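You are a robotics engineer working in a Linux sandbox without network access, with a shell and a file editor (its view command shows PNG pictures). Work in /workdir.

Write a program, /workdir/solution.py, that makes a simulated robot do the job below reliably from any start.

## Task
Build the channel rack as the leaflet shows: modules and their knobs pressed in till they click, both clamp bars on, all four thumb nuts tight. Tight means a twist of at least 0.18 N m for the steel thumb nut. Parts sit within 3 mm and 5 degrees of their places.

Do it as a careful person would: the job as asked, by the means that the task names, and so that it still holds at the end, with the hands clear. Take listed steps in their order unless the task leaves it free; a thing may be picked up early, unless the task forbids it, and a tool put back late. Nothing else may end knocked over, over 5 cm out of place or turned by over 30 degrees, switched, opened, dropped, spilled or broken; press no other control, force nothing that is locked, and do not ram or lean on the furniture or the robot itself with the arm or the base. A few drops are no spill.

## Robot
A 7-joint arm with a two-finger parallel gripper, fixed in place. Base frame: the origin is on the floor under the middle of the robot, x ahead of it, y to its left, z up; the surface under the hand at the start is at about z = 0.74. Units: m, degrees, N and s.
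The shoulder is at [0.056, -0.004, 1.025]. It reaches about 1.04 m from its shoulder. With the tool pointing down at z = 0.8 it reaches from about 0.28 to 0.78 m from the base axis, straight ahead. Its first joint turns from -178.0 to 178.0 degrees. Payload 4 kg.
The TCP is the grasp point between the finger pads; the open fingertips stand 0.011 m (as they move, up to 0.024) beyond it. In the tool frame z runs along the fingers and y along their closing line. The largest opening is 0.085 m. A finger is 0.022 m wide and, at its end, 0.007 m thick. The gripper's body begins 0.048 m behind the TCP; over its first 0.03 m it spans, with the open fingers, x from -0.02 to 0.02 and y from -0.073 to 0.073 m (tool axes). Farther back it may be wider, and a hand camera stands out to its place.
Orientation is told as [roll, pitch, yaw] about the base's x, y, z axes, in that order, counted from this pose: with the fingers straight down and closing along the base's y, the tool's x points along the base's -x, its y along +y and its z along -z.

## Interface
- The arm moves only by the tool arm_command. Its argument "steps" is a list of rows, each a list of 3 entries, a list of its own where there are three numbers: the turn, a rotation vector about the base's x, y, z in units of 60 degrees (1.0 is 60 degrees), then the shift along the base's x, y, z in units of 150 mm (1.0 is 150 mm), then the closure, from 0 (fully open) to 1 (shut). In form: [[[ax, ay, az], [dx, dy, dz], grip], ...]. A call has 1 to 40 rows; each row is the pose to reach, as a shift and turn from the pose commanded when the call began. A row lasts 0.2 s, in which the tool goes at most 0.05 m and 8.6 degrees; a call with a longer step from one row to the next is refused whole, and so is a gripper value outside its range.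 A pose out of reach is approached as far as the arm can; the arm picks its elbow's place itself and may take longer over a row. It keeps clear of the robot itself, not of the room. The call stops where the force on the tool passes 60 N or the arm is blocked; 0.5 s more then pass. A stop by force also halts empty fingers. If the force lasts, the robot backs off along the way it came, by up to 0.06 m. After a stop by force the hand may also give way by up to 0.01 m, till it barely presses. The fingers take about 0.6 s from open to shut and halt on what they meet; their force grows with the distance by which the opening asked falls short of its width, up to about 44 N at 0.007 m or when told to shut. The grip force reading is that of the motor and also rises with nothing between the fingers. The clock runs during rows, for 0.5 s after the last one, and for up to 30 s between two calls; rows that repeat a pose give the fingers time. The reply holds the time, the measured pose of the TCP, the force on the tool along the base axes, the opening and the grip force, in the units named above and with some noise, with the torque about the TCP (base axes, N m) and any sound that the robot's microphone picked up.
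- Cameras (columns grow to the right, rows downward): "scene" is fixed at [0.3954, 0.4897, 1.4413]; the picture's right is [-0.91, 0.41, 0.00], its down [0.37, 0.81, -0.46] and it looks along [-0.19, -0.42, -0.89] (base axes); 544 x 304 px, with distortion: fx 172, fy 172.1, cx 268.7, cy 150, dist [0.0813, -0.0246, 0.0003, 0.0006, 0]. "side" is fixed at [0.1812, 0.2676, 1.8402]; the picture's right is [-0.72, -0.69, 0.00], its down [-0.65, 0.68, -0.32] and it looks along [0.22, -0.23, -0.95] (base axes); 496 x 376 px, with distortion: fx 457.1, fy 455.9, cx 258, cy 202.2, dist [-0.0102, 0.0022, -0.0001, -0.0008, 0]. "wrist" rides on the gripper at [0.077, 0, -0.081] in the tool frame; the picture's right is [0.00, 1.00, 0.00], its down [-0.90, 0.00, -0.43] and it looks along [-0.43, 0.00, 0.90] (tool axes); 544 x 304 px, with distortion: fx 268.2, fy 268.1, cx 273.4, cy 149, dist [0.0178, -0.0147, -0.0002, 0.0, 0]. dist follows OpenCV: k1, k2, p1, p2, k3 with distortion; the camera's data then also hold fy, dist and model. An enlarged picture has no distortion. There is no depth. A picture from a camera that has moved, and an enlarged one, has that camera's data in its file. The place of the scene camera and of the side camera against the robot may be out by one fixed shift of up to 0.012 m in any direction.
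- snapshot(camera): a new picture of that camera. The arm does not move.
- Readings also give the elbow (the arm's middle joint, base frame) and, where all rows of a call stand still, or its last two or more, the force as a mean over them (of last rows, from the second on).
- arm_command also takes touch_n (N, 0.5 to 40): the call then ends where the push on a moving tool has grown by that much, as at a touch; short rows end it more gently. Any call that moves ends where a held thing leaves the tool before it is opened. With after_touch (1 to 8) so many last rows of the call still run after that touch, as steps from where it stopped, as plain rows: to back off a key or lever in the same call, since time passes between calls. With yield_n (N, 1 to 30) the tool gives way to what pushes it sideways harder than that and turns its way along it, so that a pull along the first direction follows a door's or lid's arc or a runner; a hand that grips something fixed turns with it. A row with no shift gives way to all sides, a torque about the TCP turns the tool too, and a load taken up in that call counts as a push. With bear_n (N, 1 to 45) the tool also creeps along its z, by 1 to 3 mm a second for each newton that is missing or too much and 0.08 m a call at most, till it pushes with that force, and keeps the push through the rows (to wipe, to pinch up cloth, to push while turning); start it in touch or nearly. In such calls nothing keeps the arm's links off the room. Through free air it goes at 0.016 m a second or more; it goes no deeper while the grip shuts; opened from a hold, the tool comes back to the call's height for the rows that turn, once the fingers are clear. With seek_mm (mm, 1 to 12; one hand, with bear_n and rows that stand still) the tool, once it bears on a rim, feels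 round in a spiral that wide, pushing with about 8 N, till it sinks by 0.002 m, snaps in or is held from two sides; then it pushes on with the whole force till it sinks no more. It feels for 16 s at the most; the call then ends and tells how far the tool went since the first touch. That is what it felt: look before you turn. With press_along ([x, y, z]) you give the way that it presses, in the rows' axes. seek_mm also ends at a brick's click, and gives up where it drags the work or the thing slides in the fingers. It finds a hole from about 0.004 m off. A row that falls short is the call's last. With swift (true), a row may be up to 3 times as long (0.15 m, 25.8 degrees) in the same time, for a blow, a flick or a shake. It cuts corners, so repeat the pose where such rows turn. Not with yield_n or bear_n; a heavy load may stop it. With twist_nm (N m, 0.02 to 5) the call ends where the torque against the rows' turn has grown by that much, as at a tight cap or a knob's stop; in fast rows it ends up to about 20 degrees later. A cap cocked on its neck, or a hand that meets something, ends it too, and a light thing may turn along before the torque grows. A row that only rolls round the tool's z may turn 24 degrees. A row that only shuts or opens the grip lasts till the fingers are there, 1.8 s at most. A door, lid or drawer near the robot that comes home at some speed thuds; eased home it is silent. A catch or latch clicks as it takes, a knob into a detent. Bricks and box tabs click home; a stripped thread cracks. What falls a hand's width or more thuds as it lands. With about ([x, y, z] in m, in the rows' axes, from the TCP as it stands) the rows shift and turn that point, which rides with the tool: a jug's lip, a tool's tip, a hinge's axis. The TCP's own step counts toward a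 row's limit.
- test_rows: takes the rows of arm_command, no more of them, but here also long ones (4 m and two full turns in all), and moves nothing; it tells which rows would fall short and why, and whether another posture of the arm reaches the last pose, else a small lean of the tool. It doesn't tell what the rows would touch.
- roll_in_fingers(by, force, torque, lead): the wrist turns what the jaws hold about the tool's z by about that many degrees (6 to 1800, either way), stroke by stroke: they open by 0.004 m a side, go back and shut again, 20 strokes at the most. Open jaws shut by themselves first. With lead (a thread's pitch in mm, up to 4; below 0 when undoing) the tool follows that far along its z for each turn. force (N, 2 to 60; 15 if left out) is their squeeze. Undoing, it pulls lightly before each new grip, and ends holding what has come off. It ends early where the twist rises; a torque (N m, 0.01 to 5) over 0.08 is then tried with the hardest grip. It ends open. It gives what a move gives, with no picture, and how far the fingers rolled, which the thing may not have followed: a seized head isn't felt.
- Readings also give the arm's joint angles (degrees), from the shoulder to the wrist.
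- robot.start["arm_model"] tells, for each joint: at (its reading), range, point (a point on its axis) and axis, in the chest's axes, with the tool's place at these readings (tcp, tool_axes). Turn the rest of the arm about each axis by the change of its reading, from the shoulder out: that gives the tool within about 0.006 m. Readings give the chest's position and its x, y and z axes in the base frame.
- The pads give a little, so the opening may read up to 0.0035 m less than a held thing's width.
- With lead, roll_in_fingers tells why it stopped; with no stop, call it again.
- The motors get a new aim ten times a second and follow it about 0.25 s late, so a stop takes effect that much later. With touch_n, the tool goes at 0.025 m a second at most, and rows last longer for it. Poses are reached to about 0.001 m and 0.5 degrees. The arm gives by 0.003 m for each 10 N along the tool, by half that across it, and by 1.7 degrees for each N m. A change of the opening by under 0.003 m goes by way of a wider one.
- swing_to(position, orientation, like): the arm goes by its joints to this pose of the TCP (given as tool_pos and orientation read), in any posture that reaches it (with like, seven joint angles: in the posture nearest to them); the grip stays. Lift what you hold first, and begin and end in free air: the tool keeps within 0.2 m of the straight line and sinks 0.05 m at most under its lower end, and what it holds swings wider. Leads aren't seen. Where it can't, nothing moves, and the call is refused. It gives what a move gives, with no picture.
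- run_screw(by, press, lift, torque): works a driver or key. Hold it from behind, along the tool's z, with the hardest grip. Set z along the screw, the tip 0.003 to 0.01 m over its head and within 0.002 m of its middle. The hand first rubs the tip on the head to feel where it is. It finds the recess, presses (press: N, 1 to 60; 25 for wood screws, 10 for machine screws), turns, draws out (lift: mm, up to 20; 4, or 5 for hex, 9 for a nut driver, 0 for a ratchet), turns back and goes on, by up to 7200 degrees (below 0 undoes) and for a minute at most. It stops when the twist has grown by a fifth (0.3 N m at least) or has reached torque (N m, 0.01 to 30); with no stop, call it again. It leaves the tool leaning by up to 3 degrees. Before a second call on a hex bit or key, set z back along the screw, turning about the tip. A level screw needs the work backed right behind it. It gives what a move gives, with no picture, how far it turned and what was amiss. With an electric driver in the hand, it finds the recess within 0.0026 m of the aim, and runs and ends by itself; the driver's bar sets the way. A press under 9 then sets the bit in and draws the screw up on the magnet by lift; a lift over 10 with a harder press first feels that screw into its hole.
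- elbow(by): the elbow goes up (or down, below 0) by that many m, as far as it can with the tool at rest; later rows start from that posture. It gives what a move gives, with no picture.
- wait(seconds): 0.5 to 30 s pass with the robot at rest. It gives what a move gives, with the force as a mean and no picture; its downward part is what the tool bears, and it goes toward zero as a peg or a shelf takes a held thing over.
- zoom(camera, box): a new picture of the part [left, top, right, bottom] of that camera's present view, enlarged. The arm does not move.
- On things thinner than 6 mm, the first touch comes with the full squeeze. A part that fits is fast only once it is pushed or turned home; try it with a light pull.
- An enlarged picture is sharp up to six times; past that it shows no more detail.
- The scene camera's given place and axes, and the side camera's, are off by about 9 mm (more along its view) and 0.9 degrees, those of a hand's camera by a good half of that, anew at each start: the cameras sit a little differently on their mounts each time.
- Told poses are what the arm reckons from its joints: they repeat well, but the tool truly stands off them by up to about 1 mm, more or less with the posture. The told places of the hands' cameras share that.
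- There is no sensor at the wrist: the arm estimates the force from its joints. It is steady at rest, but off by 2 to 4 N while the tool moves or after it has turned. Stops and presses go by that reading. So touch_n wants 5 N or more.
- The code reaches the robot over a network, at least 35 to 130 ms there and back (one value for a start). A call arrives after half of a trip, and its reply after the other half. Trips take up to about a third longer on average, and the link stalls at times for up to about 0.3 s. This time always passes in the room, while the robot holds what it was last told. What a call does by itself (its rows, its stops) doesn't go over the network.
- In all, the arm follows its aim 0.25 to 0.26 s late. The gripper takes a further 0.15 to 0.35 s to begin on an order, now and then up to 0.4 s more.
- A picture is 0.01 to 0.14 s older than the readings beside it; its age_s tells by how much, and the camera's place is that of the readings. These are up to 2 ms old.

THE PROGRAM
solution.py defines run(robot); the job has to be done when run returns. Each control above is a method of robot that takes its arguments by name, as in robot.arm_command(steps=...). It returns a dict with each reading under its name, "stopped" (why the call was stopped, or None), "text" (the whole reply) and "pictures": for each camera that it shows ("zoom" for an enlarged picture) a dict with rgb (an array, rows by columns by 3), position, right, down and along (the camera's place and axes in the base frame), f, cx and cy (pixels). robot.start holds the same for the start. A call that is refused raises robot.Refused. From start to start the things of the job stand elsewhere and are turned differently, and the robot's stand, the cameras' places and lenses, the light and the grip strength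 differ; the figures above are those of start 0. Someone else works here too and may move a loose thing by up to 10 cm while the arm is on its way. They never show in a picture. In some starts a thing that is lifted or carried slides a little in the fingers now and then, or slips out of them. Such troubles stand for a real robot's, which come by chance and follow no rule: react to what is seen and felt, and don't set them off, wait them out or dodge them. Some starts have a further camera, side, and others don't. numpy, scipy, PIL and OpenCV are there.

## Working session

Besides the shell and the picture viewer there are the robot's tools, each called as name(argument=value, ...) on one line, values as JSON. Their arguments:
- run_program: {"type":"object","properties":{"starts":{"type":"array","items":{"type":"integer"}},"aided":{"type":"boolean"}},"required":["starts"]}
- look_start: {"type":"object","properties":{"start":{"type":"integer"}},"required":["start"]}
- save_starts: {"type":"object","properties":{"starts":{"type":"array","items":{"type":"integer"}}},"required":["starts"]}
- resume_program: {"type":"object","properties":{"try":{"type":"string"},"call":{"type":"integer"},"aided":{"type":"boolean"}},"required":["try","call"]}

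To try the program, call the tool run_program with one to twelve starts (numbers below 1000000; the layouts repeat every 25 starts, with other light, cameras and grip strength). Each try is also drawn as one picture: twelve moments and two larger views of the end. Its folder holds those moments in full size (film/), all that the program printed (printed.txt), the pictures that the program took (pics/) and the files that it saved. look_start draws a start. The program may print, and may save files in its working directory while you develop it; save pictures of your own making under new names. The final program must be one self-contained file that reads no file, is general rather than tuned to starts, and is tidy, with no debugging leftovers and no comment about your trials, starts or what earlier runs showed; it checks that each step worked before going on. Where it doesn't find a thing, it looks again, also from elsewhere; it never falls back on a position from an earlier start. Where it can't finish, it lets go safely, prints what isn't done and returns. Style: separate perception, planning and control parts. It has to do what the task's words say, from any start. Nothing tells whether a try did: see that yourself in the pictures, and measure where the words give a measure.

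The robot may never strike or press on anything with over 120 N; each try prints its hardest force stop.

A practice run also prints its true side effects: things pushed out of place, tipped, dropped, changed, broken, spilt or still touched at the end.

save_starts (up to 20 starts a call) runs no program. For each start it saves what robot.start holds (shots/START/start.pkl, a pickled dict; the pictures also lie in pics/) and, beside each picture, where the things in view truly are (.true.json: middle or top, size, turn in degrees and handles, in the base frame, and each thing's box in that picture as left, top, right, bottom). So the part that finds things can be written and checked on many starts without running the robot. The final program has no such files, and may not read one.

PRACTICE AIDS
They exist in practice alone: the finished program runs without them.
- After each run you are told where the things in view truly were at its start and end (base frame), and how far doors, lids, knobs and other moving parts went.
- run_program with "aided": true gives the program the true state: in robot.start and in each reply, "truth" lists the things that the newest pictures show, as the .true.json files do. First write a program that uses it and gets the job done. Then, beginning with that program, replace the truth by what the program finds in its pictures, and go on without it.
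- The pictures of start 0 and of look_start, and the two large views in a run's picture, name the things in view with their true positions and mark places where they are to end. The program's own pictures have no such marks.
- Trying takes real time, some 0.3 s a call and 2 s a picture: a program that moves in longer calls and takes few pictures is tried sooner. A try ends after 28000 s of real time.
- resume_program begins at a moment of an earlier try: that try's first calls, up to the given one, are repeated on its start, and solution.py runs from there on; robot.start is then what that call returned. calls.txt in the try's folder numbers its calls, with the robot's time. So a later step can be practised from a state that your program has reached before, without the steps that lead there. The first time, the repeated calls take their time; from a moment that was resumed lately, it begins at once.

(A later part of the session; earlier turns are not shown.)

```bash
cd /workdir; cat src/25_fallen.py src/30_kin.py
```

```text
# ---- Finding a part that lies any way up ---------------------------------------------


def contrasted(rgb):
    """A picture in which dark edges and changes of tint count as much as bright edges."""
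    light = np.log(np.maximum(rgb, 0.0) + 20.0)
    grey = light.mean(axis=2, keepdims=True)
    return 50.0 * (grey + 2.5 * cv2.GaussianBlur(light - grey, (0, 0), 0.8))


def foreground(rgb, window):
    """How much each pixel stands out from the surfaces round it, other than by a shadow (0 to 1)."""
    shrink = min(1.0, 15.0 / window)
    small = cv2.resize(rgb, None, fx=shrink, fy=shrink, interpolation=cv2.INTER_AREA).astype(np.uint8)
    grounds = np.pad(cv2.medianBlur(small, 15), ((6, 6), (6, 6), (0, 0)), mode="edge")
    light, least = cv2.GaussianBlur(rgb, (0, 0), 1.0), np.ones(rgb.shape[:2], np.float32)
    for row, column in itertools.product((0, 6, 12), repeat=2):
        ground = grounds[row:row + small.shape[0], column:column + small.shape[1]]
        change = np.log((light + 12.0) / (cv2.resize(ground, rgb.shape[1::-1], interpolation=cv2.INTER_NEAREST) + 12.0))
        grey = change.mean(axis=2)
        tint = np.linalg.norm(change - grey[..., None], axis=2)
        least = np.minimum(least, np.max([tint / 0.1 - 0.4, grey / 0.25 - 0.4, -grey / 0.3 - 1.0], axis=0))
    return np.maximum(least, 0.0)


def doubled(vectors):
    """The cosines and sines of twice the angles of plane vectors."""
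    x, y = np.moveaxis(vectors, -1, 0)
    return np.array([x * x - y * y, 2 * x * y]) / (x * x + y * y + 1e-18)


def all_round(merits, directions):
    """The mean merit of each outline, less the share that one direction alone supplies, as a straight edge would."""
    mean = merits.mean(axis=1)
    return mean - np.hypot(*((merits - mean[:, None]) * directions).mean(axis=2))


class Relief:
    """The height of what is known to stand on the table, for each spot of it."""

    CELL, HALF = 2 * MM, 600

    def __init__(self, table, points):
        self.table = table
        self.heights = np.full((2 * self.HALF + 1,) * 2, table, np.float32)
        np.maximum.at(self.heights, self.cells(points), points[:, 2])
        self.heights = cv2.morphologyEx(self.heights, cv2.MORPH_CLOSE, cv2.getStructuringElement(cv2.MORPH_ELLIPSE, (7, 7)))
        self.floor = cv2.erode(np.minimum(self.heights, table + TRAY_FLOOR), np.ones((5, 5), np.uint8))

    def cells(self, points):
        cells = np.clip(points[..., :2] / self.CELL + (self.HALF + 0.5), 0, 2 * self.HALF).astype(int)
        return cells[..., 0], cells[..., 1]

    def depth(self, points):
        """How far the points lie under the surface."""
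        return self.heights[self.cells(points)] - points[..., 2]

    def sunk(self, solid, rotations, middles):
        """How surely a solid at each pose reaches into the table or into what stands on it (0 to 1)."""
        inner = self.depth(middles[:, None] + solid.core @ rotations.transpose(0, 2, 1)).max(axis=1)
        spokes = solid.vertices - solid.middle
        lowest = middles + np.einsum("nij,nj->ni", rotations, spokes[np.argmin(rotations[:, 2] @ spokes.T, axis=1)])
        under = self.floor[self.cells(lowest)] - lowest[:, 2] - 0.04 * np.median(solid.size)
        return np.clip(np.maximum(inner / (6 * MM), under / (4 * MM)), 0.0, 1.0)

    def hides(self, points, eye):
        rays = (eye - points) / np.maximum(eye[2] - points[:, 2:], 0.1)
        return np.any([self.depth(points + rise * MM * rays) > 0.0 for rise in (15, 30, 45, 60)], axis=0)

    def scatter(self, middle, radius, count, chance):
        """Random spots on the surface round a point, the denser the nearer."""
        angles, spans = chance.uniform(0.0, 2 * np.pi, count), radius * chance.random(count) ** 0.6
        spots = np.c_[middle[0] + spans * np.cos(angles), middle[1] + spans * np.sin(angles)]
        return np.c_[spots, self.heights[self.cells(spots)]]


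class EdgeMap:
    """A view's edges and foreground, blurred, for scoring many poses of a solid at once."""

    def __init__(self, view, solid, relief, blur, body_share):
        self.view, self.solid, self.relief, self.body_share = view, solid, relief, body_share
        pixel = view.pixel_size(ground_point(view, relief.table, np.array(view.clear.shape[::-1]) / 2))
        cell = max(pixel, blur / 3, 0.4 * MM)
        scale = pixel / cell
        self.f, self.centre = np.float32(view.f * scale), ((view.centre + 0.5) * scale - 0.5).astype(np.float32)
        rgb = cv2.resize(view.rgb, None, fx=scale, fy=scale, interpolation=cv2.INTER_AREA)
        clear = cv2.resize(view.clear, None, fx=scale, fy=scale, interpolation=cv2.INTER_NEAREST)
        edges = cv2.GaussianBlur(edge_field(contrasted(rgb), clear), (0, 0), blur / cell) * np.hypot(1.0, 0.9 * blur / cell)
        edges /= np.maximum(np.linalg.norm(edges, axis=2, keepdims=True), 1.0)
        self.edges = np.dstack([edges, clear]).astype(np.float32)
        body = foreground(rgb, 3.5 * np.median(solid.size) / cell) * clear
        self.body = cv2.GaussianBlur(body.astype(np.float32), (0, 0), 0.6 * blur / cell)

    def shows(self, middles):
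        pixels = self.view.project(middles)[0]
        inside = np.all((pixels > 0) & (pixels < self.view.clear.shape[::-1]), axis=1)
        return inside & ~self.relief.hides(middles, self.view.eye)

    def tally(self, rotations, middles):
        """For each pose: how well the picture bears it out, and how much the picture counts."""
        eye, camera = self.view.eye, self.view.camera[:3, :3]
        sketches = self.solid.sketched(np.einsum("nji,nj->ni", rotations, eye - middles))
        to_camera = (rotations.transpose(0, 2, 1) @ camera).astype(np.float32)
        points, along, inside, outside = np.moveaxis(sketches @ to_camera[:, None], 1, 0)
        centres = ((middles - eye) @ camera).astype(np.float32)[:, None]

        def rays(spokes):
            spots = centres + spokes
            return spots[..., :2] / np.maximum(spots[..., 2:], 0.02)

        def sample(image, where):
            return cv2.remap(image, where * self.f + self.centre, None, cv2.INTER_LINEAR)

        outline, inside, outside = rays(points), rays(inside), rays(outside)
        met, directions = sample(self.edges, outline), doubled(along[..., :2] - outline * along[..., 2:])
        edges = all_round(-met[..., 0] * directions[0] - met[..., 1] * directions[1], directions)
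        body = all_round(sample(self.body, inside) - sample(self.body, outside), doubled(inside - outside))
        return np.stack([edges + self.body_share * (body - edges), 0.6 + 0.4 * met[..., 2].mean(axis=1)])


def score_poses(maps, rotations, middles):
    """How well all views bear each pose out, less a penalty for lying inside what else is there."""
    solid, relief = maps[0].solid, maps[0].relief
    tallies, sunk = np.zeros((2, len(middles))), np.zeros(len(middles))
    for part in np.array_split(np.arange(len(middles)), len(middles) // 4000 + 1):
        sunk[part] = relief.sunk(solid, rotations[part], middles[part])
        for edges in maps:
            shown = part[edges.shows(middles[part])]
            if len(shown):
                tallies[:, shown] += edges.tally(rotations[shown], middles[shown])
    return tallies[0] / (tallies[1] + 0.6) - 0.3 * sunk


def tumble(solid, spots, chance):
    """Random poses, as rotations and middles, in which the solid lies on or a little over the given spots."""
    count, hull = len(spots), ConvexHull(solid.vertices)
    a, b, c = np.moveaxis(solid.vertices[hull.simplices], 1, 0)
    areas = np.linalg.norm(np.cross(b - a, c - a), axis=1)
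    wobble = chance.choice([0.03, 0.12, 1.0], (count, 1), p=[0.45, 0.4, 0.15]) * chance.normal(size=(count, 3))
    down = unit(hull.equations[chance.choice(len(areas), count, p=areas / areas.sum()), :3] + wobble)
    ahead = unit(np.cross(down, chance.normal(size=(count, 3))))
    lift = chance.exponential(chance.choice([0.01, 0.05, 0.2], count, p=[0.5, 0.35, 0.15]) * min(solid.size.max(), 0.13))
    height = functools.reduce(np.maximum, (down @ vertex for vertex in solid.vertices - solid.middle)) + lift
    return np.stack([ahead, np.cross(ahead, down), -down], axis=1), spots + height[:, None] * UP


def fittest(scores, rotations, middles, count, spacing):
    """The best poses, with no more than one for each cell of places and attitudes."""
    order = np.argsort(-scores)[:40 * count]
    cells = np.round(np.c_[middles[order] / spacing, rotations[order, :, 2] * 1.5]).astype(int)
    order = order[np.sort(np.unique(cells, axis=0, return_index=True)[1])[:count]]
    return scores[order], rotations[order], middles[order]


def find_tumbled(views, solid, relief, middle, radius, guesses=(), body_share=0.5):
    """Poses round a point that explain the views best, bred from random ones, as (score, pose), best first."""
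    chance, brood = np.random.default_rng(0), 12
    blur = np.clip(np.median(solid.size) / 14, 2 * MM, 5 * MM)
    levers = np.sqrt(np.sum(solid.size ** 2) - solid.size ** 2) / 2.5
    rotations, middles = tumble(solid, relief.scatter(middle, radius, int(8e5 * radius), chance), chance)
    for guess in guesses:
        rotations, middles = np.r_[rotations, [guess[:3, :3]]], np.r_[middles, [apply(guess, solid.middle)]]
    for share, count in ((1.0, 800), (0.6, 250), (0.35, 100), (0.2, 50)):
        maps = [EdgeMap(view, solid, relief, share * blur, body_share) for view in views]
        scores, rotations, middles = fittest(score_poses(maps, rotations, middles), rotations, middles, count, 3 * blur)
        for stride in share * blur * np.array([2.0, 1.5, 1.0, 1.0, 0.7, 0.5]):
            size = (len(scores), brood, 6)
            steps = stride * chance.normal(size=size) * (chance.random(size) < 0.5)
            steps[:, ::2, :3] *= np.maximum(solid.size / np.median(solid.size), 1.0) ** 0.7
            turns = Rotation.from_rotvec((steps[..., 3:] / levers).reshape(-1, 3)).as_matrix()
            tried = (np.repeat(rotations, brood, axis=0) @ turns,
                     (middles[:, None] + steps[..., :3] @ rotations.transpose(0, 2, 1)).reshape(-1, 3))
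            gains = score_poses(maps, *tried).reshape(-1, brood)
            better = gains.max(axis=1) > scores
            chosen = (brood * np.arange(len(scores)) + gains.argmax(axis=1))[better]
            scores[better], rotations[better], middles[better] = gains.ravel()[chosen], tried[0][chosen], tried[1][chosen]
    return sorted(((float(score), pose(rotation, middle - rotation @ solid.middle))
                   for score, rotation, middle in zip(scores, rotations, middles)), key=lambda found: -found[0])


def boss_is_up(views, face):
    """Whether the hole in a nut's level face lies a boss's height above the rim of that face."""
    spread = (0.3, 0.3, 0.3, 0.01, 0.01, 0.01)
    rim = fit_pose(views, lambda eye: circle(NUT_FACE_RADIUS), face, (1, 1, 1, 1, 1, 0.01), reaches=FINE).pose
    flush, high = (fit_pose(views, lambda eye: circle(NUT_HOLE_RADIUS), raised(rim, height), spread, reaches=FINE[1:]).support
                   for height in (0.0, NUT_HEIGHT - KNURL_HEIGHT))
    note("boss", flush * 100, high * 100)
    return high > flush, rim


def squared_up(bar):
    """The pose of a bar with the upper face for its top. Its roll hardly shows, so a slight one is dropped."""
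    roll, middle = bearing((bar[2, 2], bar[2, 1])), shift(*SOLIDS["bar"].middle)
    slight = wrap(4 * roll) / 4
    return bar @ middle @ turn("x", 180.0 * (abs(roll) > 90.0) - (slight if abs(slight) < 20.0 else 0.0)) @ inverse(middle)


def lying_on_table(views, relief, bar):
    """The pose of a bar near the given one that lies flat or on edge on the bare table, or None.

    The sides of the metal mirror what is round it, so the upper face alone is matched.
    """
    middle, found = apply(bar, SOLIDS["bar"].middle), []
    view = max(views, key=lambda view: (not relief.hides(middle[None], view.eye)[0],
                                        len(view.colours(bar, 1.2 * PAINT_SPOTS["bar"])), unit(view.eye - middle)[2]))
    for shape, height, roll in ((bar_outline, BAR[2], 0.0), (bar_side_outline, BAR[1], 90.0)):
        near = upright((*middle[:2], relief.table + height), yaw_of(bar))
        score, top = search([view], shape, near, (60 * MM, 14 * MM), np.arange(-2.0, 2.1, 0.4), MM)[0]
        if score > 0.68 and relief.depth(apply(top, PAINT_SPOTS["bar"] * (1, 0.5, 1))).max() < MM - height:
            found.append((score, top @ shift(z=-height / 2) @ turn("x", roll) @ shift(*-SOLIDS["bar"].middle)))
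    return max(found, key=lambda option: option[0])[1] if found else None


def measure_tumbled(kind, views, relief, guess):
    """The fit of a part that lies any way up near the guess. Since shadows can pass for a body, edges alone are tried too."""
    def refined(frame):
        clear = [view for view in views if not relief.hides(apply(frame, solid.middle)[None], view.eye)[0]]
        return fit_pose(clear or views, solid, frame, (2, 2, 2, 4, 4, 4), reaches=(1.2 * MM, 0.8 * MM, 0.6 * MM))

    solid = SOLIDS[kind]
    middle, radius = apply(guess, solid.middle), 15 * MM + 0.2 * solid.size.max()
    fits = [refined(frame) for share in (0.5, 0.0)
            for _, frame in find_tumbled(views, solid, relief, middle, radius, [guess], share)[:8]]
    fit = max(fits, key=lambda fit: fit.support * fit.seen / (fit.seen + 1.0))
    if kind == "bar":
        lying = lying_on_table(views, relief, fit.pose)
        return replace(fit, pose=squared_up(fit.pose) if lying is None else lying)
    if kind == "nut" and abs(fit.pose[2, 2]) > 0.95:
        over = shift(z=-KNURL_HEIGHT) @ turn("x", 180.0)
        flipped, face = boss_is_up(views, fit.pose if fit.pose[2, 2] > 0.0 else fit.pose @ over)
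        return refined(face @ over if flipped else face)
    return fit
# ======================================================================================
# Planning
# ======================================================================================

ROW_SECONDS = 0.2


class Kinematics:
    """The arm's joint model, used to choose postures and to test reach."""

    LIMIT_MARGIN = np.array([8.0, 6.0, 8.0, 1.0, 8.0, 4.0, 8.0])

    def __init__(self, start):
        model = start["arm_model"]
        chest = pose(np.array(start["chest axes"]).T, start["chest position"])
        self.rest = np.array(model["at"], float)
        self.range = np.array(model["range"], float)
        self.points = apply(chest, model["point"])
        self.axes = unit(np.array(model["axis"]) @ chest[:3, :3].T)
        self.tool = chest @ pose(np.array(model["tool_axes"]).T, model["tcp"])
        self.column = self.points[0, :2]
        self.shoulder = np.r_[self.column, self.points[1, 2]]
        self.upper = np.linalg.norm(self.points[3] - self.points[1])
        self.fore = np.linalg.norm(self.points[5] - self.points[3])
        self.hand = np.linalg.norm(self.tool[:3, 3] - self.points[5])
        self.nearest, self.farthest = 0.25, self.upper + self.fore - 0.012

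    def forward(self, joints):
        """Tool pose and Jacobian at the given joint angles."""
        frame, points, axes = np.eye(4), [], []
        for point, axis, angle in zip(self.points, self.axes, np.radians(joints - self.rest)):
            points.append(frame[:3, :3] @ point + frame[:3, 3])
            axes.append(frame[:3, :3] @ axis)
            rotation = cv2.Rodrigues(axis * angle)[0]
            frame = frame @ pose(rotation, point - rotation @ point)
        tool = frame @ self.tool
        return tool, np.c_[np.cross(axes, tool[:3, 3] - np.array(points)), axes].T

    def azimuth(self, position):
        return bearing(np.asarray(position)[:2] - self.column)

    @staticmethod
    def plain(joints):
        """Whether neither the shoulder nor the wrist has turned over."""
        return joints[1] > 0.0 and joints[5] > 0.0 and abs(joints[2]) < 70.0 and abs(joints[4]) < 140.0

    def at_ease(self, tool):
        """Whether the arm takes the pose with its elbow up and its wrist well bent."""
        joints = self.posture(tool)
        return joints is not None and joints[2] == 0.0 and joints[1] > 6.0 and joints[5] > 25.0

    def spans(self, tool):
        wrist = tool[:3, 3] - self.hand * tool[:3, 2] - self.shoulder
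        outward = tool[:2, 3] - self.column
        return (wrist[:2] @ unit(outward) > 0.18 and np.linalg.norm(outward) > 0.17
                and self.nearest < np.linalg.norm(wrist) < self.farthest)

    def drawn_in(self, tool):
        """The pose, shifted level so that the upper arm isn't upright, nor the arm stretched or its wrist at the stop."""
        wrist = tool[:3, 3] - self.hand * tool[:3, 2] - self.shoulder
        forward, up = self.upper * np.sin(np.radians(14.0)), self.upper * np.cos(np.radians(14.0))
        low = max(forward + np.sqrt(max(self.fore ** 2 - min(wrist[2] - up, 0.0) ** 2, 0.0)), self.nearest)
        high = np.sqrt(max(self.farthest ** 2 - wrist[2] ** 2, low ** 2))
        radius = np.linalg.norm(wrist[:2])
        slope = np.arcsin(-tool[:2, 2] @ unit(wrist[:2])) - np.radians(21.0)
        elbow = np.arcsin(np.clip((wrist[2] + self.fore * np.sin(slope)) / self.upper, -1.0, 1.0))
        if elbow > -slope:
            high = np.clip(self.upper * np.cos(elbow) + self.fore * np.cos(slope), low, high)
        return shift(*wrist[:2] * (np.clip(radius, low, high) / radius - 1.0)) @ tool

    def posture(self, tool):
        """Joint angles for a tool pose with the elbow as high as it can be, or None."""
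        if not self.spans(tool):
            return None
        wrist = tool[:3, 3] - self.hand * tool[:3, 2] - self.shoulder
        span, base = np.linalg.norm(wrist), bearing(wrist)
        bend = np.arccos((span ** 2 - self.upper ** 2 - self.fore ** 2) / (2 * self.upper * self.fore))
        lift = np.arccos(wrist[2] / span) - np.arctan2(self.fore * np.sin(bend), self.upper + self.fore * np.cos(bend))
        local = (turn("y", -np.degrees(lift + bend)) @ turn("z", -base) @ tool)[:3, :3]
        spin = np.degrees(np.arctan2(local[2, 1], -local[2, 0]))
        seed = np.array([base, np.degrees(lift), 0.0, np.degrees(bend), -bearing(local[:, 2]),
                         np.degrees(np.arccos(np.clip(local[2, 2], -1, 1))), wrap(180.0 - spin)])
        for swivel in (0.0, 20.0, -20.0, 40.0, -40.0):
            joints = self._solve(tool, seed, swivel)
            if joints is None:
                return None
            inside = np.minimum(joints - self.range[:, 0], self.range[:, 1] - joints) >= self.LIMIT_MARGIN
            if not inside[:6].all() or joints[5] < 10.0:
                if swivel == 0.0:
                    return None
            elif inside[6]:
                return joints
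        return None

    def _solve(self, tool, seed, swivel):
        joints, free = seed.copy(), [0, 1, 3, 4, 5, 6]
        joints[2] = swivel
        for _ in range(30):
            now, jacobian = self.forward(joints)
            error = np.r_[tool[:3, 3] - now[:3, 3], cv2.Rodrigues(tool[:3, :3] @ now[:3, :3].T)[0].ravel()]
            if np.linalg.norm(error) < 3e-4:
                return wrap(joints)
            jacobian = jacobian[:, free]
            step = np.degrees(np.linalg.solve(jacobian.T @ jacobian + 1e-6 * np.eye(6), jacobian.T @ error))
            joints[free] += step * min(1.0, 20.0 / np.abs(step).max())
        return None


def viewing_pose(target, distance, heading, slant):
    """Tool pose from which the camera sees the target above the fingers, looking outward by `slant`."""
    tool = hand_pose((0.0, 0.0, 0.0), heading, slant + 15.0)
    ray = np.array([-np.sin(np.radians(15.0)), 0.0, np.cos(np.radians(15.0))])
    return shift(*(np.asarray(target) - apply(tool, CAMERA_MOUNT[:3, 3] + distance * ray))) @ tool
```

```bash
cd /workdir; sed -n 1,290p src/40_plan.py
```

```text
@dataclass(frozen=True)
class Step:
    """One part that the leaflet names, and its spot on the rack."""
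    kind: str
    x: float
    y: float
    colour: str = ""
    where: str = ""

    def __str__(self):
        return f"{self.colour or self.where} {self.kind}"


SIDES = {"back": 1, "front": -1, "left": -1, "right": 1}
STEPS = ([Step("module", slot_x(i), 0.0, colour) for i, colour in enumerate(LEAFLET_ORDER)]
         + [Step("knob", slot_x(LEAFLET_ORDER.index(colour)), SHAFT_Y, colour) for colour in KNOB_COLOURS]
         + [Step("bar", 0.0, SIDES[side] * STUD_AT[1], where=side) for side in ("back", "front")]
         + [Step("nut", SIDES[end] * STUD_AT[0], SIDES[side] * STUD_AT[1], where=f"{side} {end}")
            for side, end in (("back", "left"), ("front", "right"), ("back", "right"), ("front", "left"))])


class Scene:
    """What is known of the table: the rack, the furniture round it, and the loose and the fitted parts."""

    SHAPES = {"module": top_points(BLOCKS["module"][[0, 2, 3]]), "bar": top_points(BLOCKS["bar"]),
              "knob": np.vstack([ring(KNOB_RADIUS), ring(5 * MM, 6)]),
              "nut": np.vstack([ring(NUT_RADIUS, 24), ring(7 * MM, 8)])}
    BULKS = {kind: fill(blocks) for kind, blocks in BLOCKS.items()}
    CASE = top_points([centred(RACK)] + [centred((6 * MM, 6 * MM, 0), x, y, STUD_HEIGHT)
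                                         for x, y in corners(-STUD_AT, STUD_AT)], 7 * MM)
    WALLS = np.vstack([rectangle(*RACK[:2], z=-depth, step=6 * MM, trim=-3 * MM)[:, :3]
                       for depth in np.arange(7 * MM, RACK[2], 7 * MM)])
    BOARD = top_points([centred((*LEAFLET, 0), y=LEAFLET[1] / 2)], 12 * MM)
    RIM = np.vstack([rectangle(*(TRAY[:2] - inset), step=3 * MM, trim=0.0)[:, :3] for inset in (0.0, 2 * TRAY_WALL)])
    FLOOR = top_points([centred(TRAY, top=TRAY_FLOOR - TRAY[2])], 7 * MM)
    WOOD = top_points([centred(REST, top=REST[2])]
                      + [centred(BATTEN, x, top=REST[2] + BATTEN[2]) for x in (-BATTEN_X, BATTEN_X)])

    def __init__(self, rack):
        self.rack = rack
        self.leaflet = self.rest = self.room = None
        self.trays, self.loose, self.fitted = [], [], {}

    @property
    def table(self):
        return self.rack[2, 3] - RACK[2]

    @property
    def back(self):
        """The bearing from the rack's front to its back."""
        return yaw_of(self.rack) + 90.0

    def on_tray(self, point):
        return any((np.abs(apply(inverse(tray), point)[:2]) < TRAY[:2] / 2).all() for tray in self.trays)

    def surface(self, frame):
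        """The height of the table, or of a tray's floor, under a pose."""
        return self.table + TRAY_FLOOR * self.on_tray(frame[:3, 3])

    def standing(self, kind, frame):
        """The pose of a part that stands as loose parts do at the given spot: a bar on its rest, the others upright."""
        height = self.table + BAR_REST_HEIGHT if kind == "bar" else self.surface(frame) + HEIGHT[kind]
        return upright((*frame[:2, 3], height), yaw_of(frame))

    def stands(self, kind, frame):
        """Whether a part at that pose stands so."""
        spots = apply(frame, [(side * STUD_AT[0], 0, 0) for side in (-1, 1)] if kind == "bar" else [(0, 0, 0)])
        error = np.abs(spots[:, 2] - self.standing(kind, frame)[2, 3]).max()
        return tilt_of(frame) < 12.0 and error < (4 if kind == "bar" else 5) * MM

    def place(self, step):
        """Where a step's part belongs."""
        return self.rack @ shift(step.x, step.y, FITTED_HEIGHT[step.kind])

    def outline(self):
        """The rack's outline with what is fitted so far."""
        modules, knobs = ([LEAFLET_ORDER.index(step.colour) for step in self.fitted if step.kind == kind]
                          for kind in ("module", "knob"))
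        return rack_outline(modules, knobs, [SIDES[step.where] for step in self.fitted if step.kind == "bar"])

    def parts(self):
        return self.loose + list(self.fitted.values())

    def unaccounted(self, kind):
        """The colours of the parts of a kind that are neither fitted nor known to lie somewhere."""
        colours = [step.colour for step in STEPS if step.kind == kind]
        for thing in self.parts():
            if thing.kind == kind:
                colours.remove(thing.colour)
        return colours

    def obstacles(self, without=None):
        foot = self.leaflet
        if foot is None:
            foot = self.rack @ shift(0.0, 0.11, -RACK[2]) @ turn("x", LEAFLET_SLOPE)
        prop = foot @ shift(y=LEAFLET[1]) @ turn("x", -2 * LEAFLET_SLOPE)
        clouds = [apply(self.rack, self.CASE), apply(self.rack, self.WALLS), apply(foot, self.BOARD), apply(prop, self.BOARD)]
        clouds += [apply(tray, self.RIM) for tray in self.trays]
        clouds += [] if self.rest is None else [apply(self.rest, self.WOOD)]
        clouds += [apply(thing.pose, (self.BULKS if thing.fallen else self.SHAPES)[thing.kind])
                   for thing in self.parts() if thing is not without]
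        return np.vstack(clouds)

    def relief(self):
        return Relief(self.table, np.vstack([self.obstacles()] + [apply(tray, self.FLOOR) for tray in self.trays]))


def clearance(frame, blocks, points, enough=0.05):
    """The least distance from the boxes, held at `frame`, to the points; below 0 where they overlap."""
    local = apply(inverse(frame), points)
    least = enough
    for low, high in blocks:
        gaps = np.maximum(low - local, local - high)
        gaps = gaps[gaps.max(axis=1) < least]
        if len(gaps):
            least = min(least, (np.linalg.norm(np.maximum(gaps, 0), axis=1) + np.minimum(gaps.max(axis=1), 0)).min())
    return float(least)


def bottom(frame, blocks):
    """The height of the lowest corner of the boxes, held at `frame`."""
    return float(frame[2, 3] + (blocks * frame[2, :3]).min(axis=1).sum(axis=1).min())


def nearby(points, position, radius):
    return points[np.abs(points[:, :2] - position[:2]).max(axis=1) < radius]


def eased(seconds):
    """Shares of the way, one for each row, that start and end gently."""
    count = max(1, int(np.ceil(seconds * np.pi / 2 / ROW_SECONDS)))
    return (1 - np.cos(np.pi * np.arange(1, count + 1) / count)) / 2


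def between(start, goal, shares):
    way = goal[:3, 3] - start[:3, 3]
    rotation = Rotation.from_matrix(goal[:3, :3] @ start[:3, :3].T).as_rotvec()
    return [pose(Rotation.from_rotvec(rotation * share).as_matrix() @ start[:3, :3], start[:3, 3] + way * share)
            for share in shares]


def spaced(start, rows):
    """The rows, with more put in wherever a step is longer than a row may be."""
    out = []
    for last, row in zip([start] + rows, rows):
        count = 1 + int(max(np.linalg.norm(row[:3, 3] - last[:3, 3]) / 0.048, angle_between(last, row) / 8.3))
        out += between(last, row, np.arange(1, count + 1) / count)
    return out


def straight(start, goal, speed, spin):
    """Rows along the straight line between two poses."""
    seconds = max(np.linalg.norm(goal[:3, 3] - start[:3, 3]) / speed, angle_between(start, goal) / spin)
    return between(start, goal, eased(seconds))


@dataclass
class Load:
    """A part in the fingers, its pose in the tool frame and its width between the pads.

    The part's own pose stays that of the spot it was taken from.
    """
    thing: Thing
    seat: np.ndarray
    width: float

    @property
    def trails(self):
        """Whether it is a bar that is held by one end, so that the other stays on the table."""
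        return abs(inverse(self.seat)[0, 3]) > BAR[0] / 3


@dataclass
class Grip:
    """A planned grasp: the tool's pose, and the part's seat and width between the shut pads.

    A direct grip lets the part be fitted without a new grasp.
    """
    tool: np.ndarray
    seat: np.ndarray
    width: float
    direct: bool = False


def standing_grasps(thing, azimuth):
    """Every way to take a standing part, as (cost, grip)."""
    if thing.kind == "module":
        ways = [(cost, thing.pose, shift(0.0, HANDLE_Y, 3 * MM) @ turn("z", heading), HANDLE[0 if heading % 180 else 1])
                for cost, heading in ((0.0, 90), (8.0, -90), (6.0, 0), (6.0, 180))]
    elif thing.kind == "bar":
        foot = shift(z=1.5 * MM - BAR[2])
        ways = [(abs(x) / (4 * MM) + abs(roll) / 2, thing.pose @ foot @ turn("x", roll) @ inverse(foot),
                 foot @ shift(x, 0.0, abs(roll) * 0.15 * MM) @ turn("z", heading), BAR[1])
                for x in (0.0, -SLOT_PITCH / 2, SLOT_PITCH / 2) for heading in (0, 180) for roll in range(-12, 13, 6)]
    else:
        depths, width = ((13.0, 8.0), 2 * KNOB_RADIUS) if thing.kind == "knob" else ((11.0, 5.0), 2 * NUT_RADIUS)
        ways = [(abs(heading) / 60 + abs(x) + 1.5 * (depths[0] - depth), upright(thing.pose[:3, 3], azimuth),
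                 turn("z", heading) @ shift(x * MM, 0.0, -depth * MM), width)
                for heading in range(-150, 151, 10) for x in (0.0, -3.0, 3.0, -5.0, 5.0) for depth in depths]
    for (cost, part, pinch, width), lean in itertools.product(ways, range(-45, 46, 5)):
        corner = np.clip(lean / 20, -1, 1) * 6 * MM
        lift = (FINGER_HALF_WIDTH - abs(corner)) * abs(np.sin(np.radians(lean)))
        hand = pinch @ hand_pose((0.0, 0.0, lift), 0.0, lean) @ shift(corner, 0.0, -fingertip(width))
        yield cost + abs(lean) / (3 if lean > 0 else 2), Grip(part @ hand, inverse(hand), width)


def pinches(thing):
    """Where the pads can hold a part however it lies, as (cost, middle, closing line, width) in its own frame."""
    x, y, z = np.eye(3)
    if thing.kind == "module":
        handle = (0.0, HANDLE_Y, 13 * MM)
        return ([(0.0, handle, x, HANDLE[0]), (0.0, handle, y, HANDLE[1])]
                + [(4.0, MM * np.array([0, along, down]), x, MODULE_BODY[0])
                   for along, down in ((-35, -20), (-35, -38), (0, -20), (0, -38), (30, -20))]
                + [(4.0, (side * 8 * MM, -3 * MM, -MODULE_HEIGHT / 2), z, MODULE_HEIGHT) for side in (-1, 1)])
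    if thing.kind == "bar":
        return [(abs(along) / 6, (along * MM, 0.0, -BAR[2] / 2), line, width) for line, width in ((y, BAR[1]), (z, BAR[2]))
                for along in np.r_[np.arange(-63.0, 64.0, 10.5), -164.0, -154.0, 154.0, 164.0]]
    width, middle = (2 * KNOB_RADIUS, -KNOB_HEIGHT / 2) if thing.kind == "knob" else (2 * NUT_RADIUS, -KNURL_HEIGHT / 2)
    level = bearing(thing.pose[2, :2]) + 90.0
    return ([(0.0, middle * z, turn("z", level + angle)[:3, 0], width) for angle in range(0, 180, 20)]
            + [(0.0, -HEIGHT[thing.kind] / 2 * z, z, HEIGHT[thing.kind])])


LEANS = np.arange(-30.0, 61.0, 10.0)
SELF_RIGHTING = 26.0  # a part that is set down with no more tilt than this stands up by itself


def lean_cost(lean):
    return abs(lean) / 30 + 0.2 * max(abs(lean - 10.0) - 30.0, 0.0)


def stances(thing, seat):
    """The attitudes in which a hand that heads along x can set down a fallen part, as (cost, pose), best first.

    A part that is held by its top and bottom can only be put down as it lay; a bar can be rolled over.
    """
    sideways = abs(seat[1, 2]) > 0.7
    up = (thing.pose @ inverse(seat))[2, :3] if sideways else seat[:3, 2]
    exact = np.degrees(np.arctan2(up[0], -up[2]))
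    roll = -45.0 * np.sign(seat[1, 2]) if sideways and thing.kind == "bar" else 0.0
    leans = np.r_[np.clip(exact, LEANS[0], LEANS[-1]), [] if sideways or thing.kind == "bar" else LEANS]
    options = []
    for lean in leans:
        attitude = pose((turn("x", roll) @ hand_pose((0.0, 0.0, 0.0), 0.0, lean) @ seat)[:3, :3])
        tilt = tilt_of(attitude)
        options.append((0.25 * tilt + 12.0 * (tilt > SELF_RIGHTING) + lean_cost(lean), attitude))
    options.sort(key=lambda option: option[0])
    return [option for option in options if option[0] < options[0][0] + 6.0]


def fallen_grasps(thing, floor):
    """Every way to take a fallen part with the pads about level, as (cost, grip). Those that right it cost least."""
    bulk = apply(thing.pose, Scene.BULKS[thing.kind]) if thing.kind in ("module", "bar") else np.zeros((0, 3))
    for (cost, middle, line, width), side, lean in itertools.product(pinches(thing), (1, -1), LEANS):
        across = side * thing.pose[:3, :3] @ line
        if abs(across[2]) > 0.4:
            continue
        pinch = upright(apply(thing.pose, middle), bearing(across) - 90.0) @ turn("x", np.degrees(np.arcsin(across[2])))
        hand = hand_pose((0.0, 0.0, 0.0), 0.0, lean)
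        cost += stances(thing, inverse(pinch @ hand) @ thing.pose)[0][0] + lean_cost(lean) + 10.0 * abs(across[2])
        rolls, depths = ((0, 12, -12), (4.0, 1.0, -2.0)) if thing.kind == "bar" else ((0,), (8.0, 5.0, 2.0))
        for roll, depth, x in itertools.product(rolls, depths, (0.0, -5.0, 5.0)):
            reach = hand @ shift(x * MM, 0.0, depth * MM - fingertip(width))
            tool = pinch @ turn("x", roll) @ reach
            if (bottom(tool, finger_blocks(width)) > floor + 0.5 * MM
                    and clearance(pinch @ reach, hand_blocks(width + 3 * MM), bulk, 2 * MM) > 1.0 * MM):
                yield cost + abs(roll) / 3 + 0.8 * (depths[0] - depth) + 0.3 * abs(x), Grip(tool, inverse(pinch @ reach) @ thing.pose, width)


class Planner:
    """Chooses views, grasps and routes that the arm can reach and that clear the scene."""

    SPEED, SPIN = 0.22, 40.0
    HOVER, GAP = 80 * MM, 14 * MM
    SIDESTEPS = np.vstack([np.zeros(3), ring(35 * MM, 8)])

    def __init__(self, kinematics, scene):
        self.kinematics, self.scene = kinematics, scene
        self.cruise = 92 * MM
        self.failed_grips = []

    def arc(self, start, goal, wrist_angle, pace):
        """Rows that swing the tool round the arm's column without winding the last joint past its stop.

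        A hand that leans far straightens up while it turns, or else the wrist would turn over.
        """
        def polar(tool):
            azimuth = self.kinematics.azimuth(tool[:3, 3])
            radius = np.linalg.norm(tool[:2, 3] - self.kinematics.column)
```

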